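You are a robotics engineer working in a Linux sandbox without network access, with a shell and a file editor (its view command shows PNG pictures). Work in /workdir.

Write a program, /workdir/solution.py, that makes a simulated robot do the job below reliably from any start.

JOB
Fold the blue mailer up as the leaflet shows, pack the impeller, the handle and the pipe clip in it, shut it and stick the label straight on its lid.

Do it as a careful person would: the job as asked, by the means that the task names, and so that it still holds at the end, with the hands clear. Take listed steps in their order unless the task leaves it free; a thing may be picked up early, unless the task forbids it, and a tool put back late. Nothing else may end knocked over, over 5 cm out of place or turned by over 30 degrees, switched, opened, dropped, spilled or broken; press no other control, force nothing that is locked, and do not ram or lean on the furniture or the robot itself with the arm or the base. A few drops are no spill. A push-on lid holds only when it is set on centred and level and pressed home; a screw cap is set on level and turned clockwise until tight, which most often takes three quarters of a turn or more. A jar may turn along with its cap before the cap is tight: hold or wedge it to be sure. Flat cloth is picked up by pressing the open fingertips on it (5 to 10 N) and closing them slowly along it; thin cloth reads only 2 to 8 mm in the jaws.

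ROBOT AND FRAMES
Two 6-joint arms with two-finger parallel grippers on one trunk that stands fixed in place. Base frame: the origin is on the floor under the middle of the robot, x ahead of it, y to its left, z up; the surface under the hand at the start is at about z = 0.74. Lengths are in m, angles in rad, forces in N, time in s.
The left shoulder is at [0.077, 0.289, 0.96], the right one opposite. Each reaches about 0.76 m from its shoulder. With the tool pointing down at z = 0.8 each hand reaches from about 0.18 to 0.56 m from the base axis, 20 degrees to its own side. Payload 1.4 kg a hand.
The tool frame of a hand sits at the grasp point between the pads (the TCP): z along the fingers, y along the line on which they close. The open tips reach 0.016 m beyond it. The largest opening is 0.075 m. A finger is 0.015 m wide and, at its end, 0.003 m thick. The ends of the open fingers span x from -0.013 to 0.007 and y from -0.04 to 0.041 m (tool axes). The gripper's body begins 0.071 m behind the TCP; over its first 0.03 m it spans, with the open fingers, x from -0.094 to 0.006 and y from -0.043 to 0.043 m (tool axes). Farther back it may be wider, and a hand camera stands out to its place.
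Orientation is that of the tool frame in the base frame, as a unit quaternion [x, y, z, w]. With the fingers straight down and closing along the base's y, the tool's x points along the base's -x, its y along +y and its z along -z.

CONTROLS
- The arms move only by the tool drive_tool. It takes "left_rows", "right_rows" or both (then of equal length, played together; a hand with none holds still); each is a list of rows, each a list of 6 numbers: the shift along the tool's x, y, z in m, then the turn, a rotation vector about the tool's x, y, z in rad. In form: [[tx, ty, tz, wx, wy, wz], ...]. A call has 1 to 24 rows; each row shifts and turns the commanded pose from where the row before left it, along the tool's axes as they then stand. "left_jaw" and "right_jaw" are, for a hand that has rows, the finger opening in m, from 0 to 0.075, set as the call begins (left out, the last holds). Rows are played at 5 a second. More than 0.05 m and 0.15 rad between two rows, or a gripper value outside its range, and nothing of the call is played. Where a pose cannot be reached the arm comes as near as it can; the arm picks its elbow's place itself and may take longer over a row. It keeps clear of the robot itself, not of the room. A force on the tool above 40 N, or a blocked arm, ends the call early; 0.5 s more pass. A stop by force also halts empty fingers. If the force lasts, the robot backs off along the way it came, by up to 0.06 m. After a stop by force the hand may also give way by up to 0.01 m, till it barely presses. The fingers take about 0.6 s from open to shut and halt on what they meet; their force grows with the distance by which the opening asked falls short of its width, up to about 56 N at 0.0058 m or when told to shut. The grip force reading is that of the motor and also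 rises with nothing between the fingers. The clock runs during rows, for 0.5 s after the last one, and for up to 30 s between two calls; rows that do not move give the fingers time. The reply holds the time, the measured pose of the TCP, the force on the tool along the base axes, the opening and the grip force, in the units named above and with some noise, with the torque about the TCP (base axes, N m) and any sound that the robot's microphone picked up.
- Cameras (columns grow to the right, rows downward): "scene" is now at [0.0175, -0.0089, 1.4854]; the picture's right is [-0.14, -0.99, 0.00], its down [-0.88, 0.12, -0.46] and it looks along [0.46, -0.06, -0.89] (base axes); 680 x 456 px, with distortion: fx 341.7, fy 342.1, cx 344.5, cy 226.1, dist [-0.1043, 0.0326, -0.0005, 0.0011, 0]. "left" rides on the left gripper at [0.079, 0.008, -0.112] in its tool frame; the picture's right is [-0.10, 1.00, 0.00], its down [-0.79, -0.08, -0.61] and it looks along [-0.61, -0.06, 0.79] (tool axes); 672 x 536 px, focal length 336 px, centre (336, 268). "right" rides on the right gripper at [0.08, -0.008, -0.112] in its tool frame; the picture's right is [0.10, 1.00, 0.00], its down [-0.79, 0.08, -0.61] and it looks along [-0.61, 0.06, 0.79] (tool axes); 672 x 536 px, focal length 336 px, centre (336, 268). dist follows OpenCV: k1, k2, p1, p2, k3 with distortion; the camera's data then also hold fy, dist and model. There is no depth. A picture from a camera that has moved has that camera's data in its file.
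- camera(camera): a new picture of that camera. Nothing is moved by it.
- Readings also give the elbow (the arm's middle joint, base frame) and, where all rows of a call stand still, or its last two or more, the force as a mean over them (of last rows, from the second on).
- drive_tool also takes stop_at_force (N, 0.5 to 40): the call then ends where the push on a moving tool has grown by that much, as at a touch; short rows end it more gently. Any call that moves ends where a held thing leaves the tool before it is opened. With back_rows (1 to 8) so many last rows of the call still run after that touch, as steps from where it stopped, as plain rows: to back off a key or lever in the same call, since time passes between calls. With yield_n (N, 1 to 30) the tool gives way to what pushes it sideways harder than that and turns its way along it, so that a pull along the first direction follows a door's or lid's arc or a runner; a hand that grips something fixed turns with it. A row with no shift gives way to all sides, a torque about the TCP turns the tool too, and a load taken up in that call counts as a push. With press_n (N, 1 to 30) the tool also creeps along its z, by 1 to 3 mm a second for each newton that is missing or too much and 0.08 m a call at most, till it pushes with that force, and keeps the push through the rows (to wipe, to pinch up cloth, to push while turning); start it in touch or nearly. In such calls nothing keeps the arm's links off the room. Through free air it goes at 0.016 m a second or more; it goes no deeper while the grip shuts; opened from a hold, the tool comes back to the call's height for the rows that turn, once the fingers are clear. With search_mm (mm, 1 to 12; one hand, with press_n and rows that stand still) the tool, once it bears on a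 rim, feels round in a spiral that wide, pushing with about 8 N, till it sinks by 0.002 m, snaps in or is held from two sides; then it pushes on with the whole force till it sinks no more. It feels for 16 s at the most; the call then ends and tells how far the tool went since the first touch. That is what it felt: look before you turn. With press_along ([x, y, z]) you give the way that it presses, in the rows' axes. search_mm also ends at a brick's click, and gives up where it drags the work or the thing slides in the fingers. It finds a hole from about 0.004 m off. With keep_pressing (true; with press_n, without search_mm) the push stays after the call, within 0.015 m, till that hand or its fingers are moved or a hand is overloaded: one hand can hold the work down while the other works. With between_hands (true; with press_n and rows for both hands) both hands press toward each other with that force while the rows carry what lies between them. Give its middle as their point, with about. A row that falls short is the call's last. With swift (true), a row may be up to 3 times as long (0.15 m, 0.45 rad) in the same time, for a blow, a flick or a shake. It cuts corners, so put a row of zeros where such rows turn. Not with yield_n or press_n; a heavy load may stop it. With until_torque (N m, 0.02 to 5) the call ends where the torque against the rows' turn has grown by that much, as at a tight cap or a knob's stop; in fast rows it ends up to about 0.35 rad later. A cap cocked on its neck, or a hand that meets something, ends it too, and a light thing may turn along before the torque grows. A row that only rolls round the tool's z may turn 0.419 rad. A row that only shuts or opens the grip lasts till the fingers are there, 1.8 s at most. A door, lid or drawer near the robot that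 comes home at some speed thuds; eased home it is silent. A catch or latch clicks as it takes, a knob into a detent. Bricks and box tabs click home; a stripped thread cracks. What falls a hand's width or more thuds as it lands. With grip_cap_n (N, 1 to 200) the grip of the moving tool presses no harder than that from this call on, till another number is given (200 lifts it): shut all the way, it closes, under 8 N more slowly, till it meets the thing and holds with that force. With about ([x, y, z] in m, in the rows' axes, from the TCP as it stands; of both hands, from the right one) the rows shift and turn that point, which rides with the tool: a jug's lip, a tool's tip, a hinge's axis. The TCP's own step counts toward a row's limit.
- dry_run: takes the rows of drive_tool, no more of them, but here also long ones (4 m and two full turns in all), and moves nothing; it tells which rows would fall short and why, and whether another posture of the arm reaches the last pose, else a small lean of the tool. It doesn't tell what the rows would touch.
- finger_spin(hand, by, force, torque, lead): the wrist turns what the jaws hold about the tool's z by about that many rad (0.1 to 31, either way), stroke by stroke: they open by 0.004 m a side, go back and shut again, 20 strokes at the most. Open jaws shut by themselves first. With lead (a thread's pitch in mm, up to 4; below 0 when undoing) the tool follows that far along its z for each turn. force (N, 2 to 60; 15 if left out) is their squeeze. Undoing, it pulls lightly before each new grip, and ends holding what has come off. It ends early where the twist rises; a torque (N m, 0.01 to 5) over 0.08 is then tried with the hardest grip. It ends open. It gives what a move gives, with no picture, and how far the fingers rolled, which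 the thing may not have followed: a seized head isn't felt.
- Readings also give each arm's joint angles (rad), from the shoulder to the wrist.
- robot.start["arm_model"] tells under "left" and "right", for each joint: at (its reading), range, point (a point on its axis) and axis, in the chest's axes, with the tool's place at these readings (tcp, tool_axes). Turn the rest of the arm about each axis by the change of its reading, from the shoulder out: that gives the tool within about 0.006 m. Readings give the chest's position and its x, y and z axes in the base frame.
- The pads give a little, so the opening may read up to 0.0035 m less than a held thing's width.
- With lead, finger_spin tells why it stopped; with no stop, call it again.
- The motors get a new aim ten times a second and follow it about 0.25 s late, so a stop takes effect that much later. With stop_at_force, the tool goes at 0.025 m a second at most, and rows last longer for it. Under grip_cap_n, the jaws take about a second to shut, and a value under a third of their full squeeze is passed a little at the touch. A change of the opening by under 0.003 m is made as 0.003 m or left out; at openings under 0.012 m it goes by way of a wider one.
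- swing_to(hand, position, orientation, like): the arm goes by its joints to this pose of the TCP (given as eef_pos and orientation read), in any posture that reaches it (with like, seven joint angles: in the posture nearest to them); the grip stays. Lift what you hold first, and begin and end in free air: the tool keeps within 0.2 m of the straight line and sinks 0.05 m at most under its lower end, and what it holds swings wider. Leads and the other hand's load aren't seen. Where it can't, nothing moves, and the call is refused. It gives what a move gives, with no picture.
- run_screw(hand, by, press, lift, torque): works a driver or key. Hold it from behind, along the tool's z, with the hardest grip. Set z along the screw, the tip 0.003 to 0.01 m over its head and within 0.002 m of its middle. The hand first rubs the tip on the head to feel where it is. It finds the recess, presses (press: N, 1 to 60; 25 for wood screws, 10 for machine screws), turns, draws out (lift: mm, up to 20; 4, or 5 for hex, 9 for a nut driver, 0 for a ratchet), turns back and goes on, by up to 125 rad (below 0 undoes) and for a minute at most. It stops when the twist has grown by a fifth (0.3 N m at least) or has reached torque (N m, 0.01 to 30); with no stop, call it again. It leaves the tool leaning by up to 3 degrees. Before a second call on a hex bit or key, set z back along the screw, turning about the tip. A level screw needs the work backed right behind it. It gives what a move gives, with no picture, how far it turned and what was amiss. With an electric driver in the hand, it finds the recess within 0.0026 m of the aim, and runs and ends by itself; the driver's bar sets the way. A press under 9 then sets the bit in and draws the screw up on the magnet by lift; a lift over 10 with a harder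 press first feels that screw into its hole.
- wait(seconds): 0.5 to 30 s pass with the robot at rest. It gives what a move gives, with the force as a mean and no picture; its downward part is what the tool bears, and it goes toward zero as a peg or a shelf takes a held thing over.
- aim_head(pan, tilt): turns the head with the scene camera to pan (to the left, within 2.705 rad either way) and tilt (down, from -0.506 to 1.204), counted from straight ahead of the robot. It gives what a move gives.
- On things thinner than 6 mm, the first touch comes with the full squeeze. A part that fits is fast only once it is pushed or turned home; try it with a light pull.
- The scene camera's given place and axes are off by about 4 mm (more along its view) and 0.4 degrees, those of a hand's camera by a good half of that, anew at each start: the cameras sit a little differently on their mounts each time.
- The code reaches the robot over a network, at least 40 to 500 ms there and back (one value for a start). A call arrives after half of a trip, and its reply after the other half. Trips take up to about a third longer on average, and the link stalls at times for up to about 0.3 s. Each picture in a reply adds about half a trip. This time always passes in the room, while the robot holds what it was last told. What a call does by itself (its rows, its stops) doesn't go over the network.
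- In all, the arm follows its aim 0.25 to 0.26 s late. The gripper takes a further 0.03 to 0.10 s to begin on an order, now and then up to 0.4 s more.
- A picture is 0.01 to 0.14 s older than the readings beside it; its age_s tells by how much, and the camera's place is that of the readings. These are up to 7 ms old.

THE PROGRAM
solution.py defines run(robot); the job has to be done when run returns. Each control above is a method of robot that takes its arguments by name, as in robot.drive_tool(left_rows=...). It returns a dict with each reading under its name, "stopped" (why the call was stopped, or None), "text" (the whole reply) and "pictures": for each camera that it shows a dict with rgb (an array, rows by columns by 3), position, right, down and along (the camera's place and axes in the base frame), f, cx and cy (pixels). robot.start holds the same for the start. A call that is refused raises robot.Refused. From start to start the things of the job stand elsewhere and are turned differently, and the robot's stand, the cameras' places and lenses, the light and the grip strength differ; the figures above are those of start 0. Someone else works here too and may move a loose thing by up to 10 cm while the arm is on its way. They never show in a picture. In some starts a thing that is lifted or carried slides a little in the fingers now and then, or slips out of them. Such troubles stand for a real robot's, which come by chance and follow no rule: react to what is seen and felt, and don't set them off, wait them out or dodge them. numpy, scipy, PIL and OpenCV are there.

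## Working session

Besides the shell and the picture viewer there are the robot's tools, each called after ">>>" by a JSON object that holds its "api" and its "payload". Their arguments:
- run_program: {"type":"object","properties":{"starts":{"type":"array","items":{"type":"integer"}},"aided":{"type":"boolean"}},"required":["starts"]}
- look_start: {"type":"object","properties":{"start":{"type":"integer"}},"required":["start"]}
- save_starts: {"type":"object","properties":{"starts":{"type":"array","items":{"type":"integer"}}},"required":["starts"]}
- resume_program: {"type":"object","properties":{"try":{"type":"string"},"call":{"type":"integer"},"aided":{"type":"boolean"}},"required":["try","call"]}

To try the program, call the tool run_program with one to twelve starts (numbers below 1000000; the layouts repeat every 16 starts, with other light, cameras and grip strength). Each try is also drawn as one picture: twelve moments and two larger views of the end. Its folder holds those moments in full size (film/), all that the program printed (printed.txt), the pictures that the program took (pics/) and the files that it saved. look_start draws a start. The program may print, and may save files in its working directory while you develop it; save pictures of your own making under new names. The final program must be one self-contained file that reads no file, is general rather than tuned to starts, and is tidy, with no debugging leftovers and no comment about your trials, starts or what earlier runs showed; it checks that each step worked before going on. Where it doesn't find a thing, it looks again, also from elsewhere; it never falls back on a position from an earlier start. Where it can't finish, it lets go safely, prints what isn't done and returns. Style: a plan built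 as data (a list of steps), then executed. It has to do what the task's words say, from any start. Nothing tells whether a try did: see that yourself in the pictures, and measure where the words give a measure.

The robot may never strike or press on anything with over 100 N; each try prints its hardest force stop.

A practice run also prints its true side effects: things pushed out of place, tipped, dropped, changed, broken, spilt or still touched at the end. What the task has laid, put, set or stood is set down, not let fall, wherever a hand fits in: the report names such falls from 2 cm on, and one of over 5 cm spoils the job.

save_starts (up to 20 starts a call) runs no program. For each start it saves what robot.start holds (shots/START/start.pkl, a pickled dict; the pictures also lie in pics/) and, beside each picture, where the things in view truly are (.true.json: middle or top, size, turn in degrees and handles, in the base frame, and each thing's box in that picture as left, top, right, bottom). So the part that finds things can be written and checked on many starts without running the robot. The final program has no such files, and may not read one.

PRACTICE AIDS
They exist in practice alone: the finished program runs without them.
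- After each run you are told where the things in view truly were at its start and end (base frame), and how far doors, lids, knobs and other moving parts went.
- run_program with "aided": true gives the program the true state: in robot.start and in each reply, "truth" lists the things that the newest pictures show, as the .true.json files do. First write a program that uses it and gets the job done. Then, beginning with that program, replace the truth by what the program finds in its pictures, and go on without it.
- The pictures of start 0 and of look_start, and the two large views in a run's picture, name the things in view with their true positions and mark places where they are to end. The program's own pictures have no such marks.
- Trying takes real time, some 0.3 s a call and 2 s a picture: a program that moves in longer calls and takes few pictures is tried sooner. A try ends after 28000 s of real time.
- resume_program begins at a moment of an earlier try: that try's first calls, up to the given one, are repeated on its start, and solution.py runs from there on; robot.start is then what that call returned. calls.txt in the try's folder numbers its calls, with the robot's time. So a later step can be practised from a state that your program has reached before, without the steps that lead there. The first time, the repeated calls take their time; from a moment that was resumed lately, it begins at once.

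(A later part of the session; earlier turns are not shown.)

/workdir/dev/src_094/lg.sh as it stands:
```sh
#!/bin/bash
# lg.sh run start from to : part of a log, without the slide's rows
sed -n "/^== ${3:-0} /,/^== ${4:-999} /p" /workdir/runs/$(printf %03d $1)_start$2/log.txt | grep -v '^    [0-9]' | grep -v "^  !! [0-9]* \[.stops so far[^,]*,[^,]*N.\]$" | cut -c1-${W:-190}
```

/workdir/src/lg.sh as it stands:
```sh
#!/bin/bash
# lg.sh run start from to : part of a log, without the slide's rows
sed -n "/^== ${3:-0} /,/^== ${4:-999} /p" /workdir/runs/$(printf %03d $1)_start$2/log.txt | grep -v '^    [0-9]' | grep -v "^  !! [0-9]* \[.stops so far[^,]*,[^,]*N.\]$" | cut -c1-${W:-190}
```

>>> {"api": "resume_program", "payload": {"try": "103_start140", "call": 360, "aided": true}}

```text
start 140: the program ran to its end; ended at 762 s after 19 calls; force stops 0; side effects: wp mailer front is still touched; picture: runs/105_start140/film.png
truly, at the start (base frame, m): blue mailer middle [0.272, 0.047, 0.741], turned -117.0 degrees; impeller middle [0.475, 0.272, 0.748], turned 91.0 degrees; blue mailer inside top [0.276, 0.045, 0.743], turned -117.0 degrees; handle middle [0.223, 0.278, 0.748], turned -165.0 degrees; pipe clip middle [0.334, 0.328, 0.748], turned -176.0 degrees; label middle [0.42, -0.373, 0.815], turned -98.0 degrees; blue mailer right outer wall middle [0.217, -0.062, 0.741], turned to -0.0 degrees (shut 90.0, open 0.0); blue mailer right back ear middle [0.302, -0.091, 0.741], turned to 0.0 degrees (shut 90.0, open 0.0); blue mailer right wall top middle [0.2, -0.096, 0.741], turned to 0.0 degrees (shut 90.0, open 0.0); blue mailer back wall middle [0.353, 0.006, 0.741], turned to -0.0 degrees (shut 90.0, open 0.0); blue mailer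 left inner wall middle [0.361, 0.223, 0.741], turned to 0.0 degrees (shut 90.0, open 0.0); blue mailer left front ear middle [0.242, 0.186, 0.741], turned to -0.0 degrees (shut 90.0, open 0.0); blue mailer left wall top middle [0.344, 0.19, 0.741], turned to 0.0 degrees (shut 90.0, open 0.0); blue mailer right inner wall middle [0.184, -0.128, 0.741], turned to 0.0 degrees (shut 90.0, open 0.0); blue mailer front wall middle [0.192, 0.088, 0.741], turned to 0.0 degrees (shut 90.0, open 0.0); blue mailer left outer wall middle [0.328, 0.157, 0.741], turned to -0.0 degrees (shut 90.0, open 0.0)
truly, at the end (base frame, m): blue mailer middle [0.424, 0.072, 0.751], turned -93.0 degrees; blue mailer inside top [0.428, 0.072, 0.753], turned -93.0 degrees; handle middle [0.548, 0.407, 0.748], turned 99.0 degrees; pipe clip middle [0.339, 0.412, 0.748], turned -171.0 degrees; blue mailer front wall middle [0.365, 0.078, 0.785], turned to 84.0 degrees (shut 90.0, open 0.0); blue mailer left front ear middle [0.393, 0.162, 0.777], turned to 88.6 degrees (shut 90.0, open 0.0); blue mailer right front ear middle [0.36, -0.031, 0.796], turned to 1.0 degrees (shut 90.0, open 0.0); blue mailer left back ear middle [0.468, 0.162, 0.779], turned to 81.2 degrees (shut 90.0, open 0.0); blue mailer left outer wall middle [0.43, 0.194, 0.741], turned to 6.4 degrees (shut 90.0, open 0.0); blue mailer left wall top middle [0.431, 0.231, 0.742], turned to 0.1 degrees (shut 90.0, open 0.0); blue mailer right outer wall middle [0.419, -0.05, 0.765], turned to 0.4 degrees (shut 90.0, open 0.0); blue mailer left lid wing middle [0.51, 0.183, 0.86], turned to 10.4 degrees (shut 90.0, open 0.0); blue mailer back wall middle [0.489, 0.073, 0.784], turned to 76.4 degrees (shut 90.0, open 0.0);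 blue mailer left inner wall middle [0.433, 0.268, 0.742], turned to -0.1 degrees (shut 90.0, open 0.0); blue mailer lid middle [0.51, 0.081, 0.87], turned to 0.2 degrees (shut 90.0, open 0.0); blue mailer right wall top middle [0.417, -0.087, 0.769], turned to 0.7 degrees (shut 90.0, open 0.0)
truly, parts that move: blue mailer right outer wall turns from 90 (shut) to 0 (open) degrees: -0 at the start, -0.1 to 2.3 on the way, 0.4 at the end; blue mailer right back ear turns from 90 (shut) to 0 (open) degrees: 0 at the start, -12.3 to 0.1 on the way, -0.6 at the end; blue mailer right wall top turns from 90 (shut) to 0 (open) degrees: 0 at the start, -0.1 to 0.7 on the way, 0.7 at the end; blue mailer back wall turns from 90 (shut) to 0 (open) degrees: -0 at the start, -0 to 142.2 on the way, 76.4 at the end; blue mailer left inner wall turns from 90 (shut) to 0 (open) degrees: 0 at the start, -0.3 to 0.1 on the way, -0.1 at the end; blue mailer left front ear turns from 90 (shut) to 0 (open) degrees: -0 at the start, -0 to 149.5 on the way, 88.6 at the end; blue mailer left wall top turns from 90 (shut) to 0 (open) degrees: 0 at the start, -0.4 to 0.1 on the way, 0.1 at the end; blue mailer right inner wall turns from 90 (shut) to 0 (open) degrees: 0 at the start, 0 to 0.1 on the way, 0 at the end
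END 19 379
```

```bash
cd /workdir/runs/105_start140; cut -c1-230 log.txt; cd pics; ls *.png; python3 -c "
import cv2,numpy as np,glob
ims=[cv2.resize(cv2.imread(f)[::-1,::-1],None,fx=.75,fy=.75,interpolation=cv2.INTER_AREA) for f in sorted(glob.glob('*.png'))][:6]
cv2.imwrite('/tmp/m.png',np.vstack([np.hstack(ims[:3]),np.hstack(ims[3:])]))"
```

```text
== 18 curl_wall left 137 18 @360 t=734
  strayed left [ -2.9  21.3 -34.   33.5 -18.3 -15.7] [-1.3 -3.8 -3.1] #361 
rolled [14.7  1.2 -1.6] #369 l:[  1.4 243.3  44.3] F[-2 -2  1] j0.0/40 r:[-63.7 -53.8  57.6] F[ 3  2 -2] j2.2/56 box(410,36,-5,t9) e(17,37,3) back=76 front=78 ro=2
under #371 l:[ -0.3 183.5  44.9] F[ 2  3 -2] j0.0/41 box(410,36,-4,t9) e(17,37,2) 
level #374 l:[  3.2 169.4  45.3] F[ 2  2 -1] j0.0/41 r:[-56.2 -25.3  49.5] F[-2 -4  9] j2.2/56 box(424,72,-2,t7) e(4,15,2) front=84 lo=7 ro=0
up #376 l:[ -2.1  93.5 119.6] F[ 3  2 -2] j0.0/40 box(424,72,-3,t7) e(5,15,3) 
== 19 stop @379 t=762
END 19 379
410_scene.png
415_left.png
418_left.png
419_right.png
421_left.png
424_left.png
426_left.pngTraceback (most recent call last):
  File "<string>", line 4, in <module>
    cv2.imwrite('/tmp/m.png',np.vstack([np.hstack(ims[:3]),np.hstack(ims[3:])]))
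                                        ~~~~~~~~~^^^^^^^^^
    return _nx.concatenate(arrs, 1, dtype=dtype, casting=casting)
           ~~~~~~~~~~~~~~~^^^^^^^^^^^^^^^^^^^^^^^^^^^^^^^^^^^^^^^
ValueError: all the input array dimensions except for the concatenation axis must match exactly, but along dimension 0, the array at index 0 has size 342 and the array at index 1 has size 402
```

View /tmp/m.png

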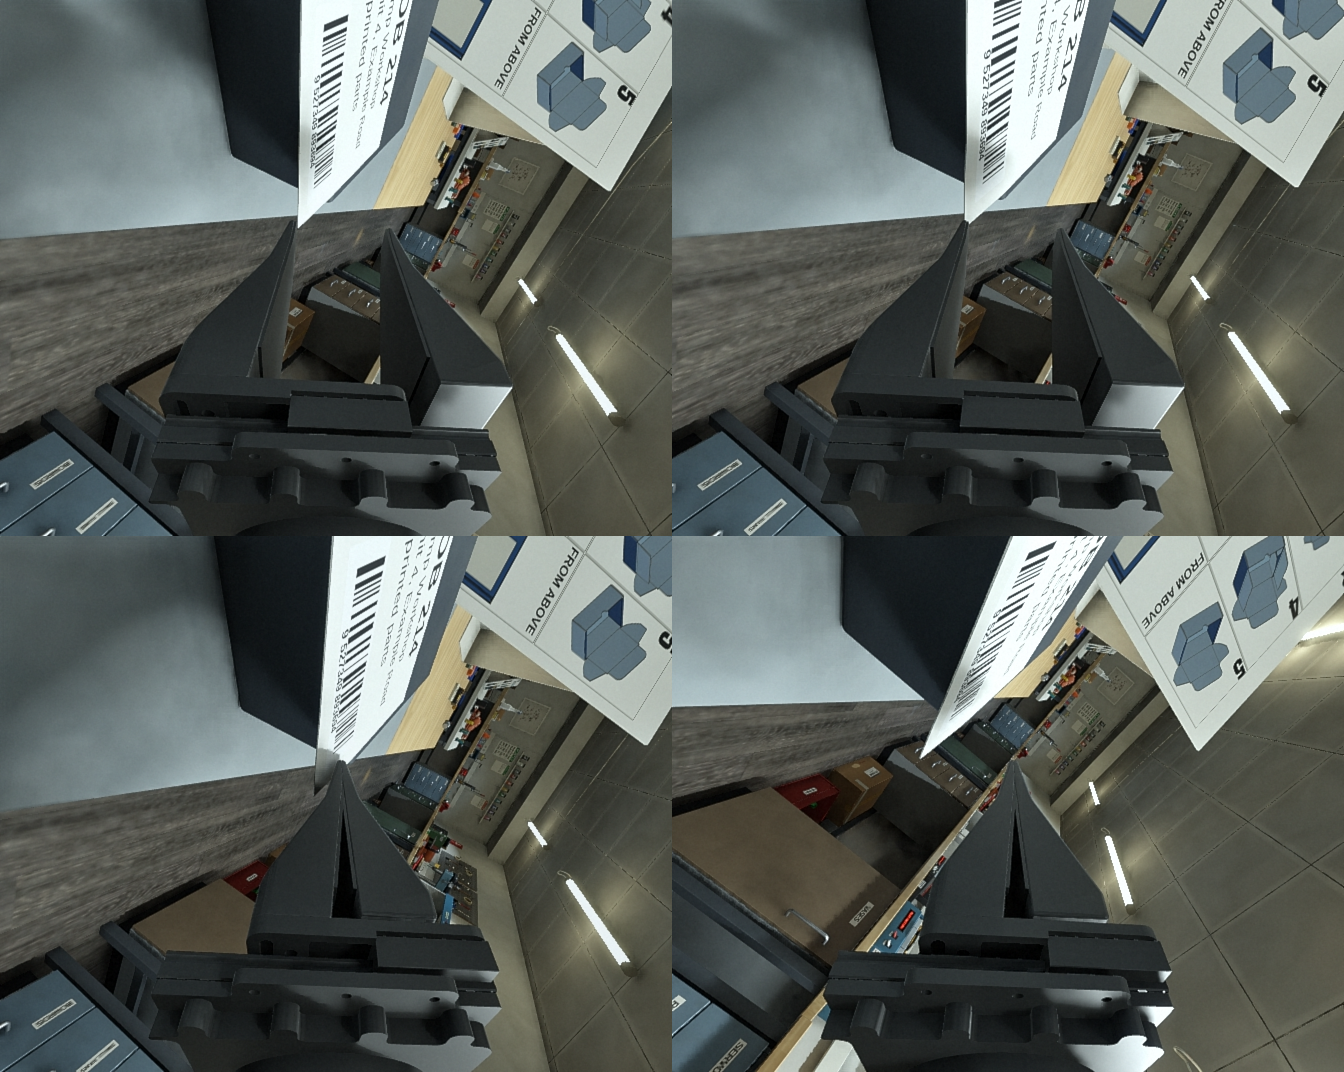

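```bash
cat > /tmp/mm.py <<'EOF'
"mm.py run:start cols scale [first [count]] | n,n,n: montage of the pics of a run (hand pictures turned upright)"
import sys,glob,cv2,numpy as np
r,st=sys.argv[1].split(':'); d=f'/workdir/runs/{int(r):03d}_start{st}/pics'; cols=int(sys.argv[2]); sc=float(sys.argv[3])
fs=sorted(glob.glob(d+'/*.png'),key=lambda f:int(f.split('/')[-1].split('_')[0]))
if len(sys.argv)>4:
    if ',' in sys.argv[4]: fs=[fs[int(k)] for k in sys.argv[4].split(',') if k]
    else: fs=fs[int(sys.argv[4]):][:int(sys.argv[5]) if len(sys.argv)>5 else 99]
ims=[]
for f in fs:
    im=cv2.imread(f); im=im if 'scene' in f else im[::-1,::-1]
    im=cv2.resize(np.clip(im*min(2,110/im.mean()),0,255).astype(np.uint8),None,fx=sc,fy=sc,interpolation=cv2.INTER_AREA); cv2.putText(im,f.split('/')[-1][:-4],(3,14),0,0.5,(0,255,255),1); ims.append(im)
H=max(i.shape[0] for i in ims);W=max(i.shape[1] for i in ims)
g=np.zeros((H*((len(ims)+cols-1)//cols),W*cols,3),np.uint8)
for k,i in enumerate(ims): g[k//cols*H:k//cols*H+i.shape[0],k%cols*W:k%cols*W+i.shape[1]]=i
cv2.imwrite('/tmp/m.png',g)
EOF
python3 /tmp/mm.py 105:140 3 0.7 1 6
```

```text
(no output)
```

View /tmp/m.png

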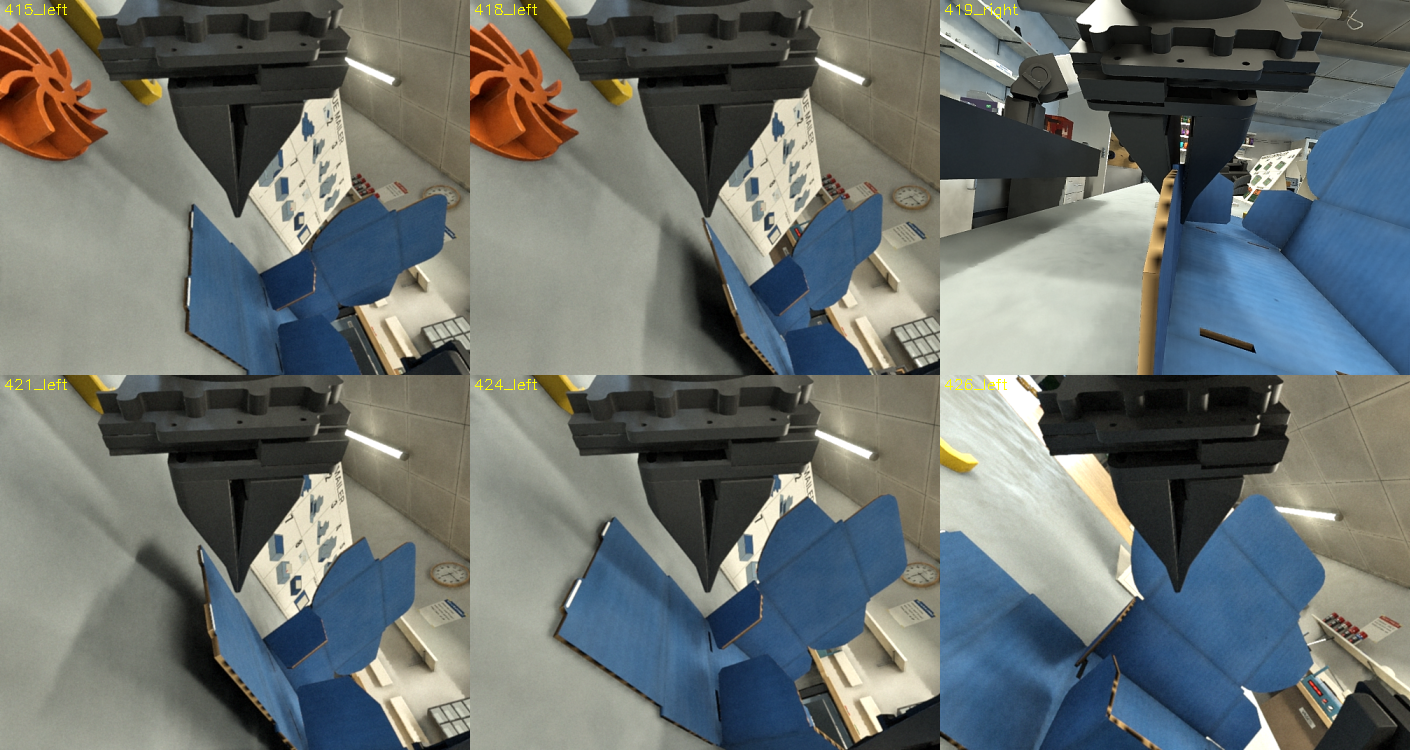

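```bash
cd /workdir/src; for s in 137 141; do W=170 ./lg.sh 103 $s 17 21 | awk '/^stock/{print; s=1} /^== 18/{s=0} !s' | grep -v "^== 1[0-6]" | head -75; echo; done
```

```text
== 17 right_back left @296 t=703
  arc 102 now 102 b1 shift[ 2.4  5.2 -0.6] #305 l:[ 29.   58.4 203.1] F[ 1 -2 -2] j0.0/36 box(412,92,-3,t1) e(6,1,1) back=92 front=86 lid=9
  measure back likely 86 -> 81.1+-1.0 true 80.7 #308 box(412,92,-3) e(7,0,0) back=81 lid=1
== 18 curl_wall left 137 18 @308 t=734
up #317 l:[ -3.   97.1 117.8] F[ 3  3 -2] j0.0/37 box(411,89,-3) e(5,2,1) front=84 li=5 lo=81 lt=6
== 19 wipe_wall left @320 t=762
wipe 57 48 [ 1.8 -0.1 -3. ] #321 l:[-6.9 61.1 72.5] F[ 2  2 -1] j48.2/0 lbe=94 lfe=93 li=16 lo=91 lt=66
wipe 56 38 [ 3.  -0.1 -2.7] #322 l:[-5.8 61.7 60.1] F[-3  3  5] j38.4/1 lbe=98 lfe=101 li=38 lt=73
wipe 50 34 [ 4.5 -0.2 -1.2] #323 l:[-2.8 62.5 48.2] F[-3  4  4] j32.8/2 lbe=96 lfe=98 li=67
wipe 40 32 [ 7.5 -0.3  2.4] #324 l:[ 2.5 63.7 33.9] F[0 2 5] j31.9/1 lbe=93 lfe=90 li=82 lt=70
wipe 28 30 [10.8 -0.4  5.7] #325 l:[11.4 67.6 22.6] F[-1  0  4] j29.2/1 lbe=91 li=91
wipe 20 30 [14.6 -0.5  6.4] #326 l:[16.5 68.1 18.8] F[-5  0  9] j29.2/1 lbe=89 lo=89
wipe 19 30 [16.7 -0.6  6.6] #327 l:[17.9 67.4 18.7] F[-8  1  8] j29.2/1 
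== 20 lock_wall left @327 t=776
close #328 l:[17.4 73.3 21.9] F[ 4  1 -6] j8.6/34 box(413,88,-3,t1) e(4,3,1) li=111
press 20 #329 l:[13.3 77.5 15.4] F[-1  0 25] j8.6/34 box(414,88,-3) e(3,3,1) lt=68
eased 13 #330 l:[13.8 76.1 15.3] F[-2 -2 23] j12.5/0 li=107
eased 0 #331 l:[15.3 76.9 15.9] F[-4 -1 24] j8.6/34 back=82 li=110 lt=70
eased 13 #332 l:[15.3 75.5 16. ] F[-3 -2 25] j12.4/0 
eased 0 #333 l:[15.5 76.9 16.1] F[-2  0 23] j8.6/34 
eased 13 #334 l:[15.1 75.3 15.9] F[-2 -1 23] j12.5/0 
close #336 l:[14.6 75.6 28.3] F[ 4  0 -5] j8.5/36 box(413,89,-3,t1) e(4,2,1) li=114 lt=66
press 23 #337 l:[ 8.3 77.5 18.3] F[-5  0 26] j8.6/36 box(413,89,-3) e(4,2,1) 
  !! 338 ['stopped in row 2 (left hand): the force on the tool passed its limit at 40 N (the readings are from after the stop); the commanded pose is now the measured one
close #341 l:[ 7.5 76.3 28.9] F[ 4 -1 -1] j8.6/32 box(414,90,-2) e(4,1,0) li=110 lt=70
press 26 #342 l:[ 0.4 77.4 18.7] F[-8  3 29] j8.6/33 
  !! 343 ['stopped in row 1 (left hand): the force on the tool passed its limit at 40 N (the readings are from after the stop); the commanded pose is now the measured one
close #346 l:[-2.  74.1 21.7] F[ 5  1 -1] j8.6/29 box(414,90,-2) e(3,2,0) li=114 lt=66
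press 29 #347 l:[-10.9  78.1  10.5] F[-10   2  34] j8.6/29 li=112 lt=68
  !! 348 ['stopped in row 1 (left hand): the force on the tool passed its limit at 45 N (the readings are from after the stop); the commanded pose is now the measured one
left #352 l:[-11.8 162.1 114.3] F[ 0 -1 -2] j75.0/0 box(413,91,-1) e(3,1,-0) back=81 lbe=85 lfe=87 li=68 lo=51 lt=40
EXC 20 @352 the tabs of the left wall didn't click ['lock_wall']
Trouble in folding the left side wall: the tabs of the left wall didn't click.
stock front56/56.4 back76/? lid1/0.6 tuck1/1.0 lo50/51.0 lt41/39.8 li68/68.1 lfe90/86.9 lbe87/84.8 lw4/5.4 ro-1/? rt2/? ri2/? rfe0/? rbe0/? rw-1/? #370 box(420,89,-1) e(6
== 18 curl_wall left 137 18 @403 t=958 l-res [-13.3 -46.6  13.3  -5.8 -11.1 -13.6]
== 19 wipe_wall left @407 t=969
wipe 57 48 [ 8.6 -0.2  6.4] #408 l:[-18.5  64.9  56.8] F[ 2  3 -2] j48.0/1 box(423,90,-1) e(7,-1,-0) lbe=90 lfe=90 li=70 lo=90 lw=5
wipe 56 38 [18.  -0.4 12.8] #409 l:[-19.6  66.7  50. ] F[-3  4  3] j38.2/1 li=82 lt=49
wipe 50 34 [20.  -0.6 18.5] #410 l:[-16.4  67.8  41.1] F[-5  5  2] j33.5/1 li=94 lt=52
wipe 40 32 [20.  -0.9 20. ] #411 l:[-6.4 68.3 34.6] F[-2  3  3] j32.4/1 box(424,89,-2) e(7,-0,0) li=97 lt=55
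wipe 28 30 [20. -1. 20.] #412 l:[10.2 71.6 27.5] F[-1  1  3] j29.6/1 box(425,88,-2) e(6,0,0) li=100 lt=58
wipe 20 30 [20.  -1.  18.7] #413 l:[21.  71.9 22.2] F[-1  1  3] j29.6/1 
wipe 19 30 [19.9 -1.  17.2] #414 l:[23.2 72.5 21.5] F[-1  0  3] j29.6/1 li=102
== 20 lock_wall left @414 t=983 l-res [-13.9  -8.7  -8.  -69.8  39.2 -10.4]
close #415 l:[23.7 78.2 21.3] F[2 5 2] j8.8/31 box(425,87,-3) e(6,0,1) li=118 lt=62
press 20 #416 l:[19.9 81.4 15.2] F[-4  1 26] j8.6/30 
eased 13 #417 l:[19.9 80.3 14.9] F[-6 -1 25] j12.7/0 li=110 lt=67
eased 0 #418 l:[20.2 81.6 14.4] F[-6  0 28] j8.9/29 back=82 lt=70
eased 13 #419 l:[20.2 80.4 14.2] F[-5 -1 27] j12.7/0 
eased 0 #420 l:[20.4 81.5 14.6] F[-5  1 26] j8.8/33 
eased 13 #421 l:[20.4 80.4 14.7] F[-4 -1 26] j12.7/0 
close #423 l:[22.1 79.  20.4] F[3 0 1] j8.6/33 li=115 lt=65
press 23 #424 l:[15.8 82.  11. ] F[-5  0 29] j8.6/32 
eased 13 #425 l:[15.8 80.4 10.4] F[-5  0 28] j12.7/1 li=107 lt=70
eased 0 #426 l:[15.8 81.7 10.2] F[-5  0 29] j8.6/36 li=109
eased 13 #427 l:[14.8 80.6  9.9] F[-4 -1 29] j12.5/0 
eased 0 #428 l:[15.7 81.8 10.2] F[-4  1 28] j8.6/34 
  !! 429 ['heard: click, click']
eased 13 #429 l:[15.1 80.8  9. ] F[-4  0 27] j12.5/0 li=98 lt=81
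== 21 hold_wall left @430 t=1023

== 17 right_back left @366 t=753
  arc 103 now 102 b3 shift[-1.6  2.3 -7.6] #376 l:[ 27.9  58.3 204.3] F[ 2  0 -2] j0.0/42 box(437,73,-2,t1) e(-4,3,0) back=92 front=86 lid=12
  measure back likely 86 -> 83.2+-1.1 true 82.1 #379 box(437,73,-2) e(-3,3,0) back=82 lid=1
== 18 curl_wall left 137 18 @379 t=782 l-res [ -1.1 -42.8  33.5  -7.1  18.3  -3.7]
up #388 l:[ -4.7  96.8 120.6] F[ 3  2 -2] j0.0/42 box(437,70,-2) e(-5,5,1) lbe=88 lfe=88 li=6 lo=81 lt=6
== 19 wipe_wall left @391 t=807
wipe 57 48 [-0.4  0.  -5.4] #392 l:[-3.4 60.8 76.5] F[1 2 0] j47.8/0 lbe=91 lfe=90 li=20 lo=90 lt=58
wipe 56 38 [-1.   0.  -5.6] #393 l:[-3.  62.  60.9] F[-2  4  5] j38.0/1 lfe=92 li=50 lt=63
wipe 50 34 [-0.2  0.  -3.8] #394 l:[-1.6 62.1 47.7] F[-2  3  4] j33.1/2 li=74 lt=65
wipe 40 32 [ 5.6 -0.1  1.9] #395 l:[-1.9 64.5 30.4] F[0 1 5] j31.5/1 lfe=89 li=79 lt=75
wipe 28 30 [12.3 -0.2  7.1] #396 l:[ 5.6 67.4 19.3] F[-1 -1  4] j29.7/1 li=87
wipe 20 30 [16.8 -0.3  9. ] #397 l:[15.2 68.1 16.9] F[-7  1  6] j29.7/0 box(438,70,-2) e(-6,4,1) 
wipe 19 30 [17.5 -0.3 10.2] #398 l:[21.2 67.9 17. ] F[-5  1  2] j29.7/0 
== 20 lock_wall left @398 t=820 l-res [-14.5  11.6 -19.7 -42.3  33.4 -20.9]
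close #399 l:[20.1 73.2 21.8] F[ 5  0 -5] j8.5/38 box(438,69,-2,t2) e(-6,5,1) li=111 lt=69
press 20 #400 l:[15.5 78.  12.5] F[-1  0 22] j8.5/36 box(438,69,-2,t1) e(-6,5,1) 
eased 13 #401 l:[15.7 77.3 11.8] F[ 1  0 21] j12.6/0 box(438,69,-2) e(-5,5,1) li=107
eased 0 #402 l:[16.  78.  12.2] F[ 0  0 22] j8.5/38 li=110
eased 13 #403 l:[16.1 77.2 12.1] F[ 1 -1 22] j12.4/0 
eased 0 #404 l:[16.1 78.5 12.1] F[ 0  1 22] j8.7/28 lt=71
eased 13 #405 l:[16.4 77.1 12.3] F[-1 -1 22] j12.6/0 
close #407 l:[19.1 74.9 29.2] F[ 4 -1 -4] j8.5/41 box(438,70,-2) e(-6,5,1) lt=69
press 23 #408 l:[12.9 79.  19.3] F[-3  0 24] j8.5/40 
  !! 409 ['stopped in row 1 (left hand): the force on the tool passed its limit at 40 N (the readings are from after the stop); the commanded pose is now the measured one
close #412 l:[15.9 74.  32.6] F[ 6 -2  0] j8.7/30 box(438,71,-2,t1) e(-6,4,1) li=107 lt=73
press 26 #413 l:[ 7.9 77.9 16.9] F[-1 -1 25] j8.7/30 box(438,71,-2) e(-6,4,1) 
  !! 414 ['stopped in row 2 (left hand): the force on the tool passed its limit at 40 N (the readings are from after the stop); the commanded pose is now the measured one
close #417 l:[11.2 74.5 30.5] F[ 5 -2  0] j8.5/36 box(438,71,-1) e(-6,4,0) li=111 lt=69
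press 29 #418 l:[ 2.4 79.1 15.5] F[-6  0 33] j8.5/36 box(438,71,-2) e(-6,4,1) front=84
  !! 419 ['stopped in row 1 (left hand): the force on the tool passed its limit at 41 N (the readings are from after the stop); the commanded pose is now the measured one
left #423 l:[ -7.5 164.7 117. ] F[ 1 -1 -2] j75.0/0 box(438,72,-1) e(-6,4,0) lbe=83 lfe=85 li=67 lo=52 lt=43
EXC 20 @423 the tabs of the left wall didn't click ['lock_wall']
Trouble in folding the left side wall: the tabs of the left wall didn't click.
stock front55/? back77/? lid1/? tuck2/1.3 lo49/51.1 lt45/42.5 li65/66.4 lfe87/85.1 lbe83/83.1 lw6/6.4 ro-1/? rt2/? ri1/? rfe1/? rbe0/? rw-0/? #441 box(448,67,3) e(-4,3,1)
== 18 curl_wall left 137 18 @476 t=982 l-res [ -7.1 -52.8  17.1   0.1  -6.9 -14.3]
== 19 wipe_wall left @480 t=992
wipe 57 48 [7.2 0.4 6.8] #481 l:[-16.1  68.3  56.2] F[ 2  3 -2] j48.5/1 box(450,70,2) e(-3,3,1) lbe=90 lfe=90 lo=90
wipe 56 38 [15.5  0.8 13.4] #482 l:[-17.8  71.9  49.5] F[-3  5  2] j36.6/2 li=79 lt=50
wipe 50 34 [20.   1.2 18.8] #483 l:[-14.8  72.4  41.7] F[-5  5  3] j33.8/1 li=88 lt=54
wipe 40 32 [20.   1.5 20. ] #484 l:[-3.6 73.7 34.7] F[-4  5  2] j31.1/2 box(451,69,2) e(-3,3,1) li=94 lt=58
wipe 28 30 [20.   1.6 20. ] #485 l:[12.9 74.8 27.6] F[-1  0  4] j29.9/2 box(452,68,1) e(-3,3,1) li=96 lt=60
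wipe 20 30 [19.9  1.6 19.3] #486 l:[23.1 75.1 21.1] F[-2  1  3] j29.9/1 lbe=92
wipe 19 30 [19.3  1.5 18.2] #487 l:[24.  75.6 20.9] F[-2  0  3] j29.9/2 
== 20 lock_wall left @487 t=1005 l-res [-12.2 -15.   -7.9 -69.6  34.5 -17.6]
close #488 l:[24.3 82.8 20.1] F[0 5 3] j9.0/35 lbe=90 li=116 lt=64
press 20 #489 l:[19.5 86.4 10.6] F[-7  3 27] j8.7/35 
eased 13 #490 l:[19.4 86.4 10.1] F[-3  1 26] j13.1/1 li=110 lt=69
eased 0 #491 l:[19.5 86.2  9.9] F[-5  4 26] j9.2/36 lt=71
eased 13 #492 l:[19.9 85.7  9.9] F[-3  1 25] j13.1/1 
eased 0 #493 l:[19.5 85.6  9.8] F[-5  2 26] j9.2/37 
  !! 494 ['heard: click, click']
eased 13 #494 l:[20.2 85.9  9.3] F[-3  0 23] j13.1/0 li=99 lt=80
== 21 hold_wall left @495 t=1022 l-res [ -5.5 -47.5 -14.5   4.8  -5.5 -13.1]
```

```bash
cd /workdir/src; sed -n 18,60p c_model.py; for s in 136 138 139 142 144 146 147; do echo "--- $s"; W=170 ./lg.sh 103 $s 19 21 | grep -v "^==" | sed 's/ box([^)]*) e([^)]*)//; s/\[[^]]*\] #/#/' | grep -v "wipe 20\|wipe 19\|wipe 28" | cut -c1-110; done
```

```text
                                              (295.8, -52.6), (295.8, 52.6), (290, 66.7), (276, 72.6)]),
    }
    ear = [(60, 85), (121, 85), (121, 111), (106, 137), (60, 137)]
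    sided = {
        "outer": ("base", [(-58, 88.4), (58, 88.4), (58, 156.5), (-58, 156.5)]),
        "top": ("{} outer", [(-54, 156.5), (54, 156.5), (54, 163.2), (-54, 163.2)]),
        "inner": ("{} top", [(-53.7, 163.2), (53.7, 163.2), (51, 228.5), (-51, 228.5)]),
        "front ear": ("front", [(-x, y) for x, y in ear]),
        "back ear": ("back", ear),
        "wing": ("lid", [(126, 77.5), (226.6, 77.5), (207, 135.7), (172, 135.7), (153, 122), (137, 102)]),
    }
    for side, s in SIGN.items():
        for name, (parent, outline) in sided.items():
            panels[f"{side} {name}"] = (parent.format(side), (0, s * outline[0][1]), (s, 0),
                                        [(x, s * y) for x, y in outline])
    return panels


class Panel:
    def __init__(self, name, parent, point, axis, outline):
        self.name, self.parent = name, parent
        if parent:
            self.point, self.axis = np.r_[point, 0] * MM, np.r_[axis, 0.0]
        self.corners = np.c_[outline, np.zeros(len(outline))] * MM
        sides = np.roll(self.corners, -1, 0) - self.corners
        self.normals = np.cross(sides, (0, 0, 1)) / np.linalg.norm(sides, axis=1)[:, None]
        self.normals *= np.sign((self.corners[0] - self.corners.mean(0)) @ self.normals[0])
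        self.reach = (self.normals * self.corners).sum(1)
        rim = []
        for k, (corner, side) in enumerate(zip(self.corners, sides)):
            n = max(1, int(np.linalg.norm(side) / 0.004))
            rim += [(*(corner + side * (i + 0.5) / n), *self.normals[k]) for i in range(n)]
        self.rim = np.array(rim)


PANELS = {name: Panel(name, *data) for name, data in die_line().items()}
CREASES = list(PANELS)[1:]


def rim_points():
    """Points along all outlines: place, outward normal, panel, whether the card is cut there."""
    rim = np.vstack([p.rim for p in PANELS.values()])
    owner = np.concatenate([np.full(len(p.rim), k) for k, p in enumerate(PANELS.values())])
--- 136
wipe 57 48 #435 l:[ 0.5 59.6 76.7] F[ 1  2 -1] j47.7/0 lbe=90 lfe=90 li=12 lo=90 lt=59
wipe 56 38 #436 l:[ 0.4 60.4 65.4] F[-2  2  4] j37.8/0 lt=84
wipe 50 34 #437 l:[ 2.6 60.4 53.8] F[-3  4  6] j34.0/2 li=28 lt=96
wipe 40 32 #438 l:[ 3.9 62.3 35.8] F[-1  1  6] j30.2/1 li=53
close #442 l:[17.6 71.6 20.1] F[ 3  0 -5] j8.8/37 li=110 lt=70
press 20 #443 l:[14.1 75.6 14. ] F[-2 -3 23] j8.8/37 
  !! 444 ['heard: click, click']
eased 13 #444 l:[14.4 74.  12.3] F[-2 -1 22] j12.6/0 li=90 lt=90
--- 138
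wipe 57 48 #369 l:[-2.3 61.5 71.1] F[ 1  2 -1] j47.8/0 lbe=92 lfe=92 li=11 lo=90 lt=73
wipe 56 38 #370 l:[-1.8 62.6 60.1] F[-3  4  6] j38.0/2 li=24 lt=86
wipe 50 34 #371 l:[ 0.1 62.4 47.9] F[-2  4  5] j34.2/1 li=46 lt=89
  !! 372 ['stopped in row 3 (left hand): the held thing left the tool; the commanded pose is now the measured 
wipe 40 32 #374 l:[ 0.4 64.7 33.8] F[1 2 5] j31.4/2 lfe=90 li=60 lt=91
close #378 l:[17.8 69.6 14.7] F[-5  6  8] j18.2/30 lbe=93 lfe=93 li=98 lt=73
close #379 l:[18.7 74.7 17. ] F[ 0  3 -6] j8.9/29 lbe=90 lfe=90 li=111 lt=69
press 20 #380 l:[16.1 76.8  9.8] F[-8  1 25] j8.9/30 li=110 lt=70
  !! 381 ['heard: click, click']
eased 13 #381 l:[15.7 78.   6.9] F[-4  0 22] j13.0/0 back=88 li=88 lt=92
--- 139
wipe 57 48 #356 l:[-0.7 62.2 75.5] F[1 2 0] j48.5/0 lbe=92 lfe=93 li=22 lo=90 lt=56
wipe 56 38 #357 l:[-0.7 63.1 66.1] F[-4  4  5] j38.5/1 lbe=95 lfe=99 li=30 lt=70
  !! 358 ['stopped in row 6 (left hand): the held thing left the tool; the commanded pose is now the measured 
wipe 50 34 #360 l:[ 0.  63.1 50.5] F[-4  5  5] j34.0/2 lfe=91 li=58 lt=76
wipe 40 32 #361 l:[ 2.1 64.7 33.9] F[0 3 4] j31.2/2 li=77
close #365 l:[16.9 74.  19.4] F[ 0  4 -5] j8.5/37 li=111 lt=69
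press 20 #366 l:[14.3 76.4 14. ] F[-6  4 25] j8.8/38 
eased 13 #367 l:[14.5 74.9 13.8] F[-5  3 24] j13.0/1 li=108
eased 0 #368 l:[14.5 76.3 13.9] F[-7  4 23] j8.8/37 li=110
eased 13 #369 l:[14.6 75.4 13.9] F[-5  2 23] j13.0/1 
eased 0 #370 l:[14.6 76.9 13.9] F[-6  2 23] j9.0/34 lt=71
eased 13 #371 l:[14.8 75.4 14.1] F[-4  2 24] j13.0/0 
close #373 l:[16.6 75.3 23.8] F[ 0  4 -2] j9.0/37 li=112 lt=68
press 23 #374 l:[12.7 77.3 17.3] F[-4  4 22] j9.0/37 
eased 13 #375 l:[10.2 77.5 11.6] F[ 0  0 18] j13.0/0 back=83 li=100 lt=80
  !! 376 ['heard: click, click']
eased 0 #376 l:[ 9.8 77.5 11.4] F[-1  3 18] j9.2/34 lt=82
--- 142
wipe 57 48 #374 l:[ 1.1 62.3 77.8] F[0 2 0] j47.6/0 lbe=90 lfe=90 li=12 lo=90 lt=55
wipe 56 38 #375 l:[ 2.4 64.7 61.4] F[-2  5  4] j37.7/0 lfe=93 li=18 lt=83
wipe 50 34 #376 l:[ 4.  64.8 52.5] F[-2  5  6] j34.1/1 li=37 lt=88
wipe 40 32 #377 l:[ 3.6 66.4 35.1] F[1 2 5] j31.2/2 lfe=90 li=58 lt=91
close #381 l:[13.  75.9 16.9] F[ 4  1 -5] j8.6/30 front=88 li=110 lt=70
press 20 #382 l:[10.7 82.2 11.4] F[-3  1 30] j8.8/30 li=108 lt=72
  !! 383 ['heard: click, click']
eased 13 #383 l:[13.1 81.  10.7] F[-5  0 27] j12.7/0 back=88 front=86 li=88 lt=92
--- 144
wipe 57 48 #367 l:[-1.4 58.7 77.4] F[ 1  2 -1] j48.4/0 lbe=90 lfe=90 li=12 lo=90 lt=63
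wipe 56 38 #368 l:[-2.1 59.9 63.4] F[-3  3  4] j38.6/0 lt=91
wipe 50 34 #369 l:[ 0.9 59.8 51.6] F[-4  5  6] j33.9/2 li=38 lt=93
wipe 40 32 #370 l:[ 2.4 61.7 34.1] F[1 1 5] j31.1/1 li=56 lt=95
close #374 l:[18.9 70.8 23.2] F[ 2  4 -7] j8.7/33 front=86 li=110 lt=70
press 20 #375 l:[13.1 74.8 16.2] F[-1  1 25] j8.7/33 
  !! 376 ['heard: click, click']
eased 13 #376 l:[14.2 74.  14.1] F[ 0 -1 21] j12.6/0 back=86 front=85 li=89 lt=90
--- 146
wipe 57 48 #378 l:[-7.9 60.2 73.9] F[1 3 0] j48.4/0 lbe=90 lfe=91 li=14 lo=90 lt=64
wipe 56 38 #379 l:[-6.1 61.9 60.2] F[-4  4  5] j38.6/2 li=42 lt=68
  !! 380 ['stopped in row 5 (left hand): the held thing left the tool; the commanded pose is now the measured 
wipe 50 34 #382 l:[-3.5 62.  46.4] F[-4  3  3] j34.0/2 li=64 lt=75
wipe 40 32 #383 l:[ 1.4 64.  35.3] F[-1  1  4] j31.2/1 back=83 li=72 lt=79
close #387 l:[18.2 74.  22.7] F[ 4  2 -6] j8.5/39 front=88 li=106 lt=75
press 20 #388 l:[16.8 77.6 15.4] F[ 0  0 23] j8.7/34 front=86
  !! 389 ['heard: click, click']
eased 13 #389 l:[16.1 76.5 13.3] F[-2  0 21] j12.7/0 back=86 li=90 lt=89
--- 147
wipe 57 48 #425 l:[-4.  63.2 70.9] F[1 3 0] j48.2/0 lbe=91 lfe=92 li=12 lo=90 lt=72
wipe 56 38 #426 l:[-3.6 64.5 59.6] F[-3  5  6] j38.4/1 li=21 lt=88
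wipe 50 34 #427 l:[-1.5 65.4 47.8] F[-2  5  5] j33.0/3 li=46 lt=91
  !! 428 ['stopped in row 2 (left hand): the held thing left the tool; the commanded pose is now the measured 
wipe 40 32 #430 l:[ 1.5 67.5 35. ] F[0 2 6] j30.5/2 lfe=90 li=55 lt=96
close #434 l:[17.7 71.8 15.7] F[-5  6  7] j19.9/27 lbe=93 lfe=93 li=94 lt=75
close #435 l:[18.6 77.3 17.7] F[ 0  4 -7] j8.7/30 lbe=90 lfe=90 li=111 lt=69
press 20 #436 l:[14.8 79.   9.8] F[-10   4  27] j8.7/31 
  !! 437 ['heard: click, click']
eased 13 #437 l:[14.6 78.7  7.8] F[-4  1 25] j12.9/1 back=88 li=87 lt=92
```

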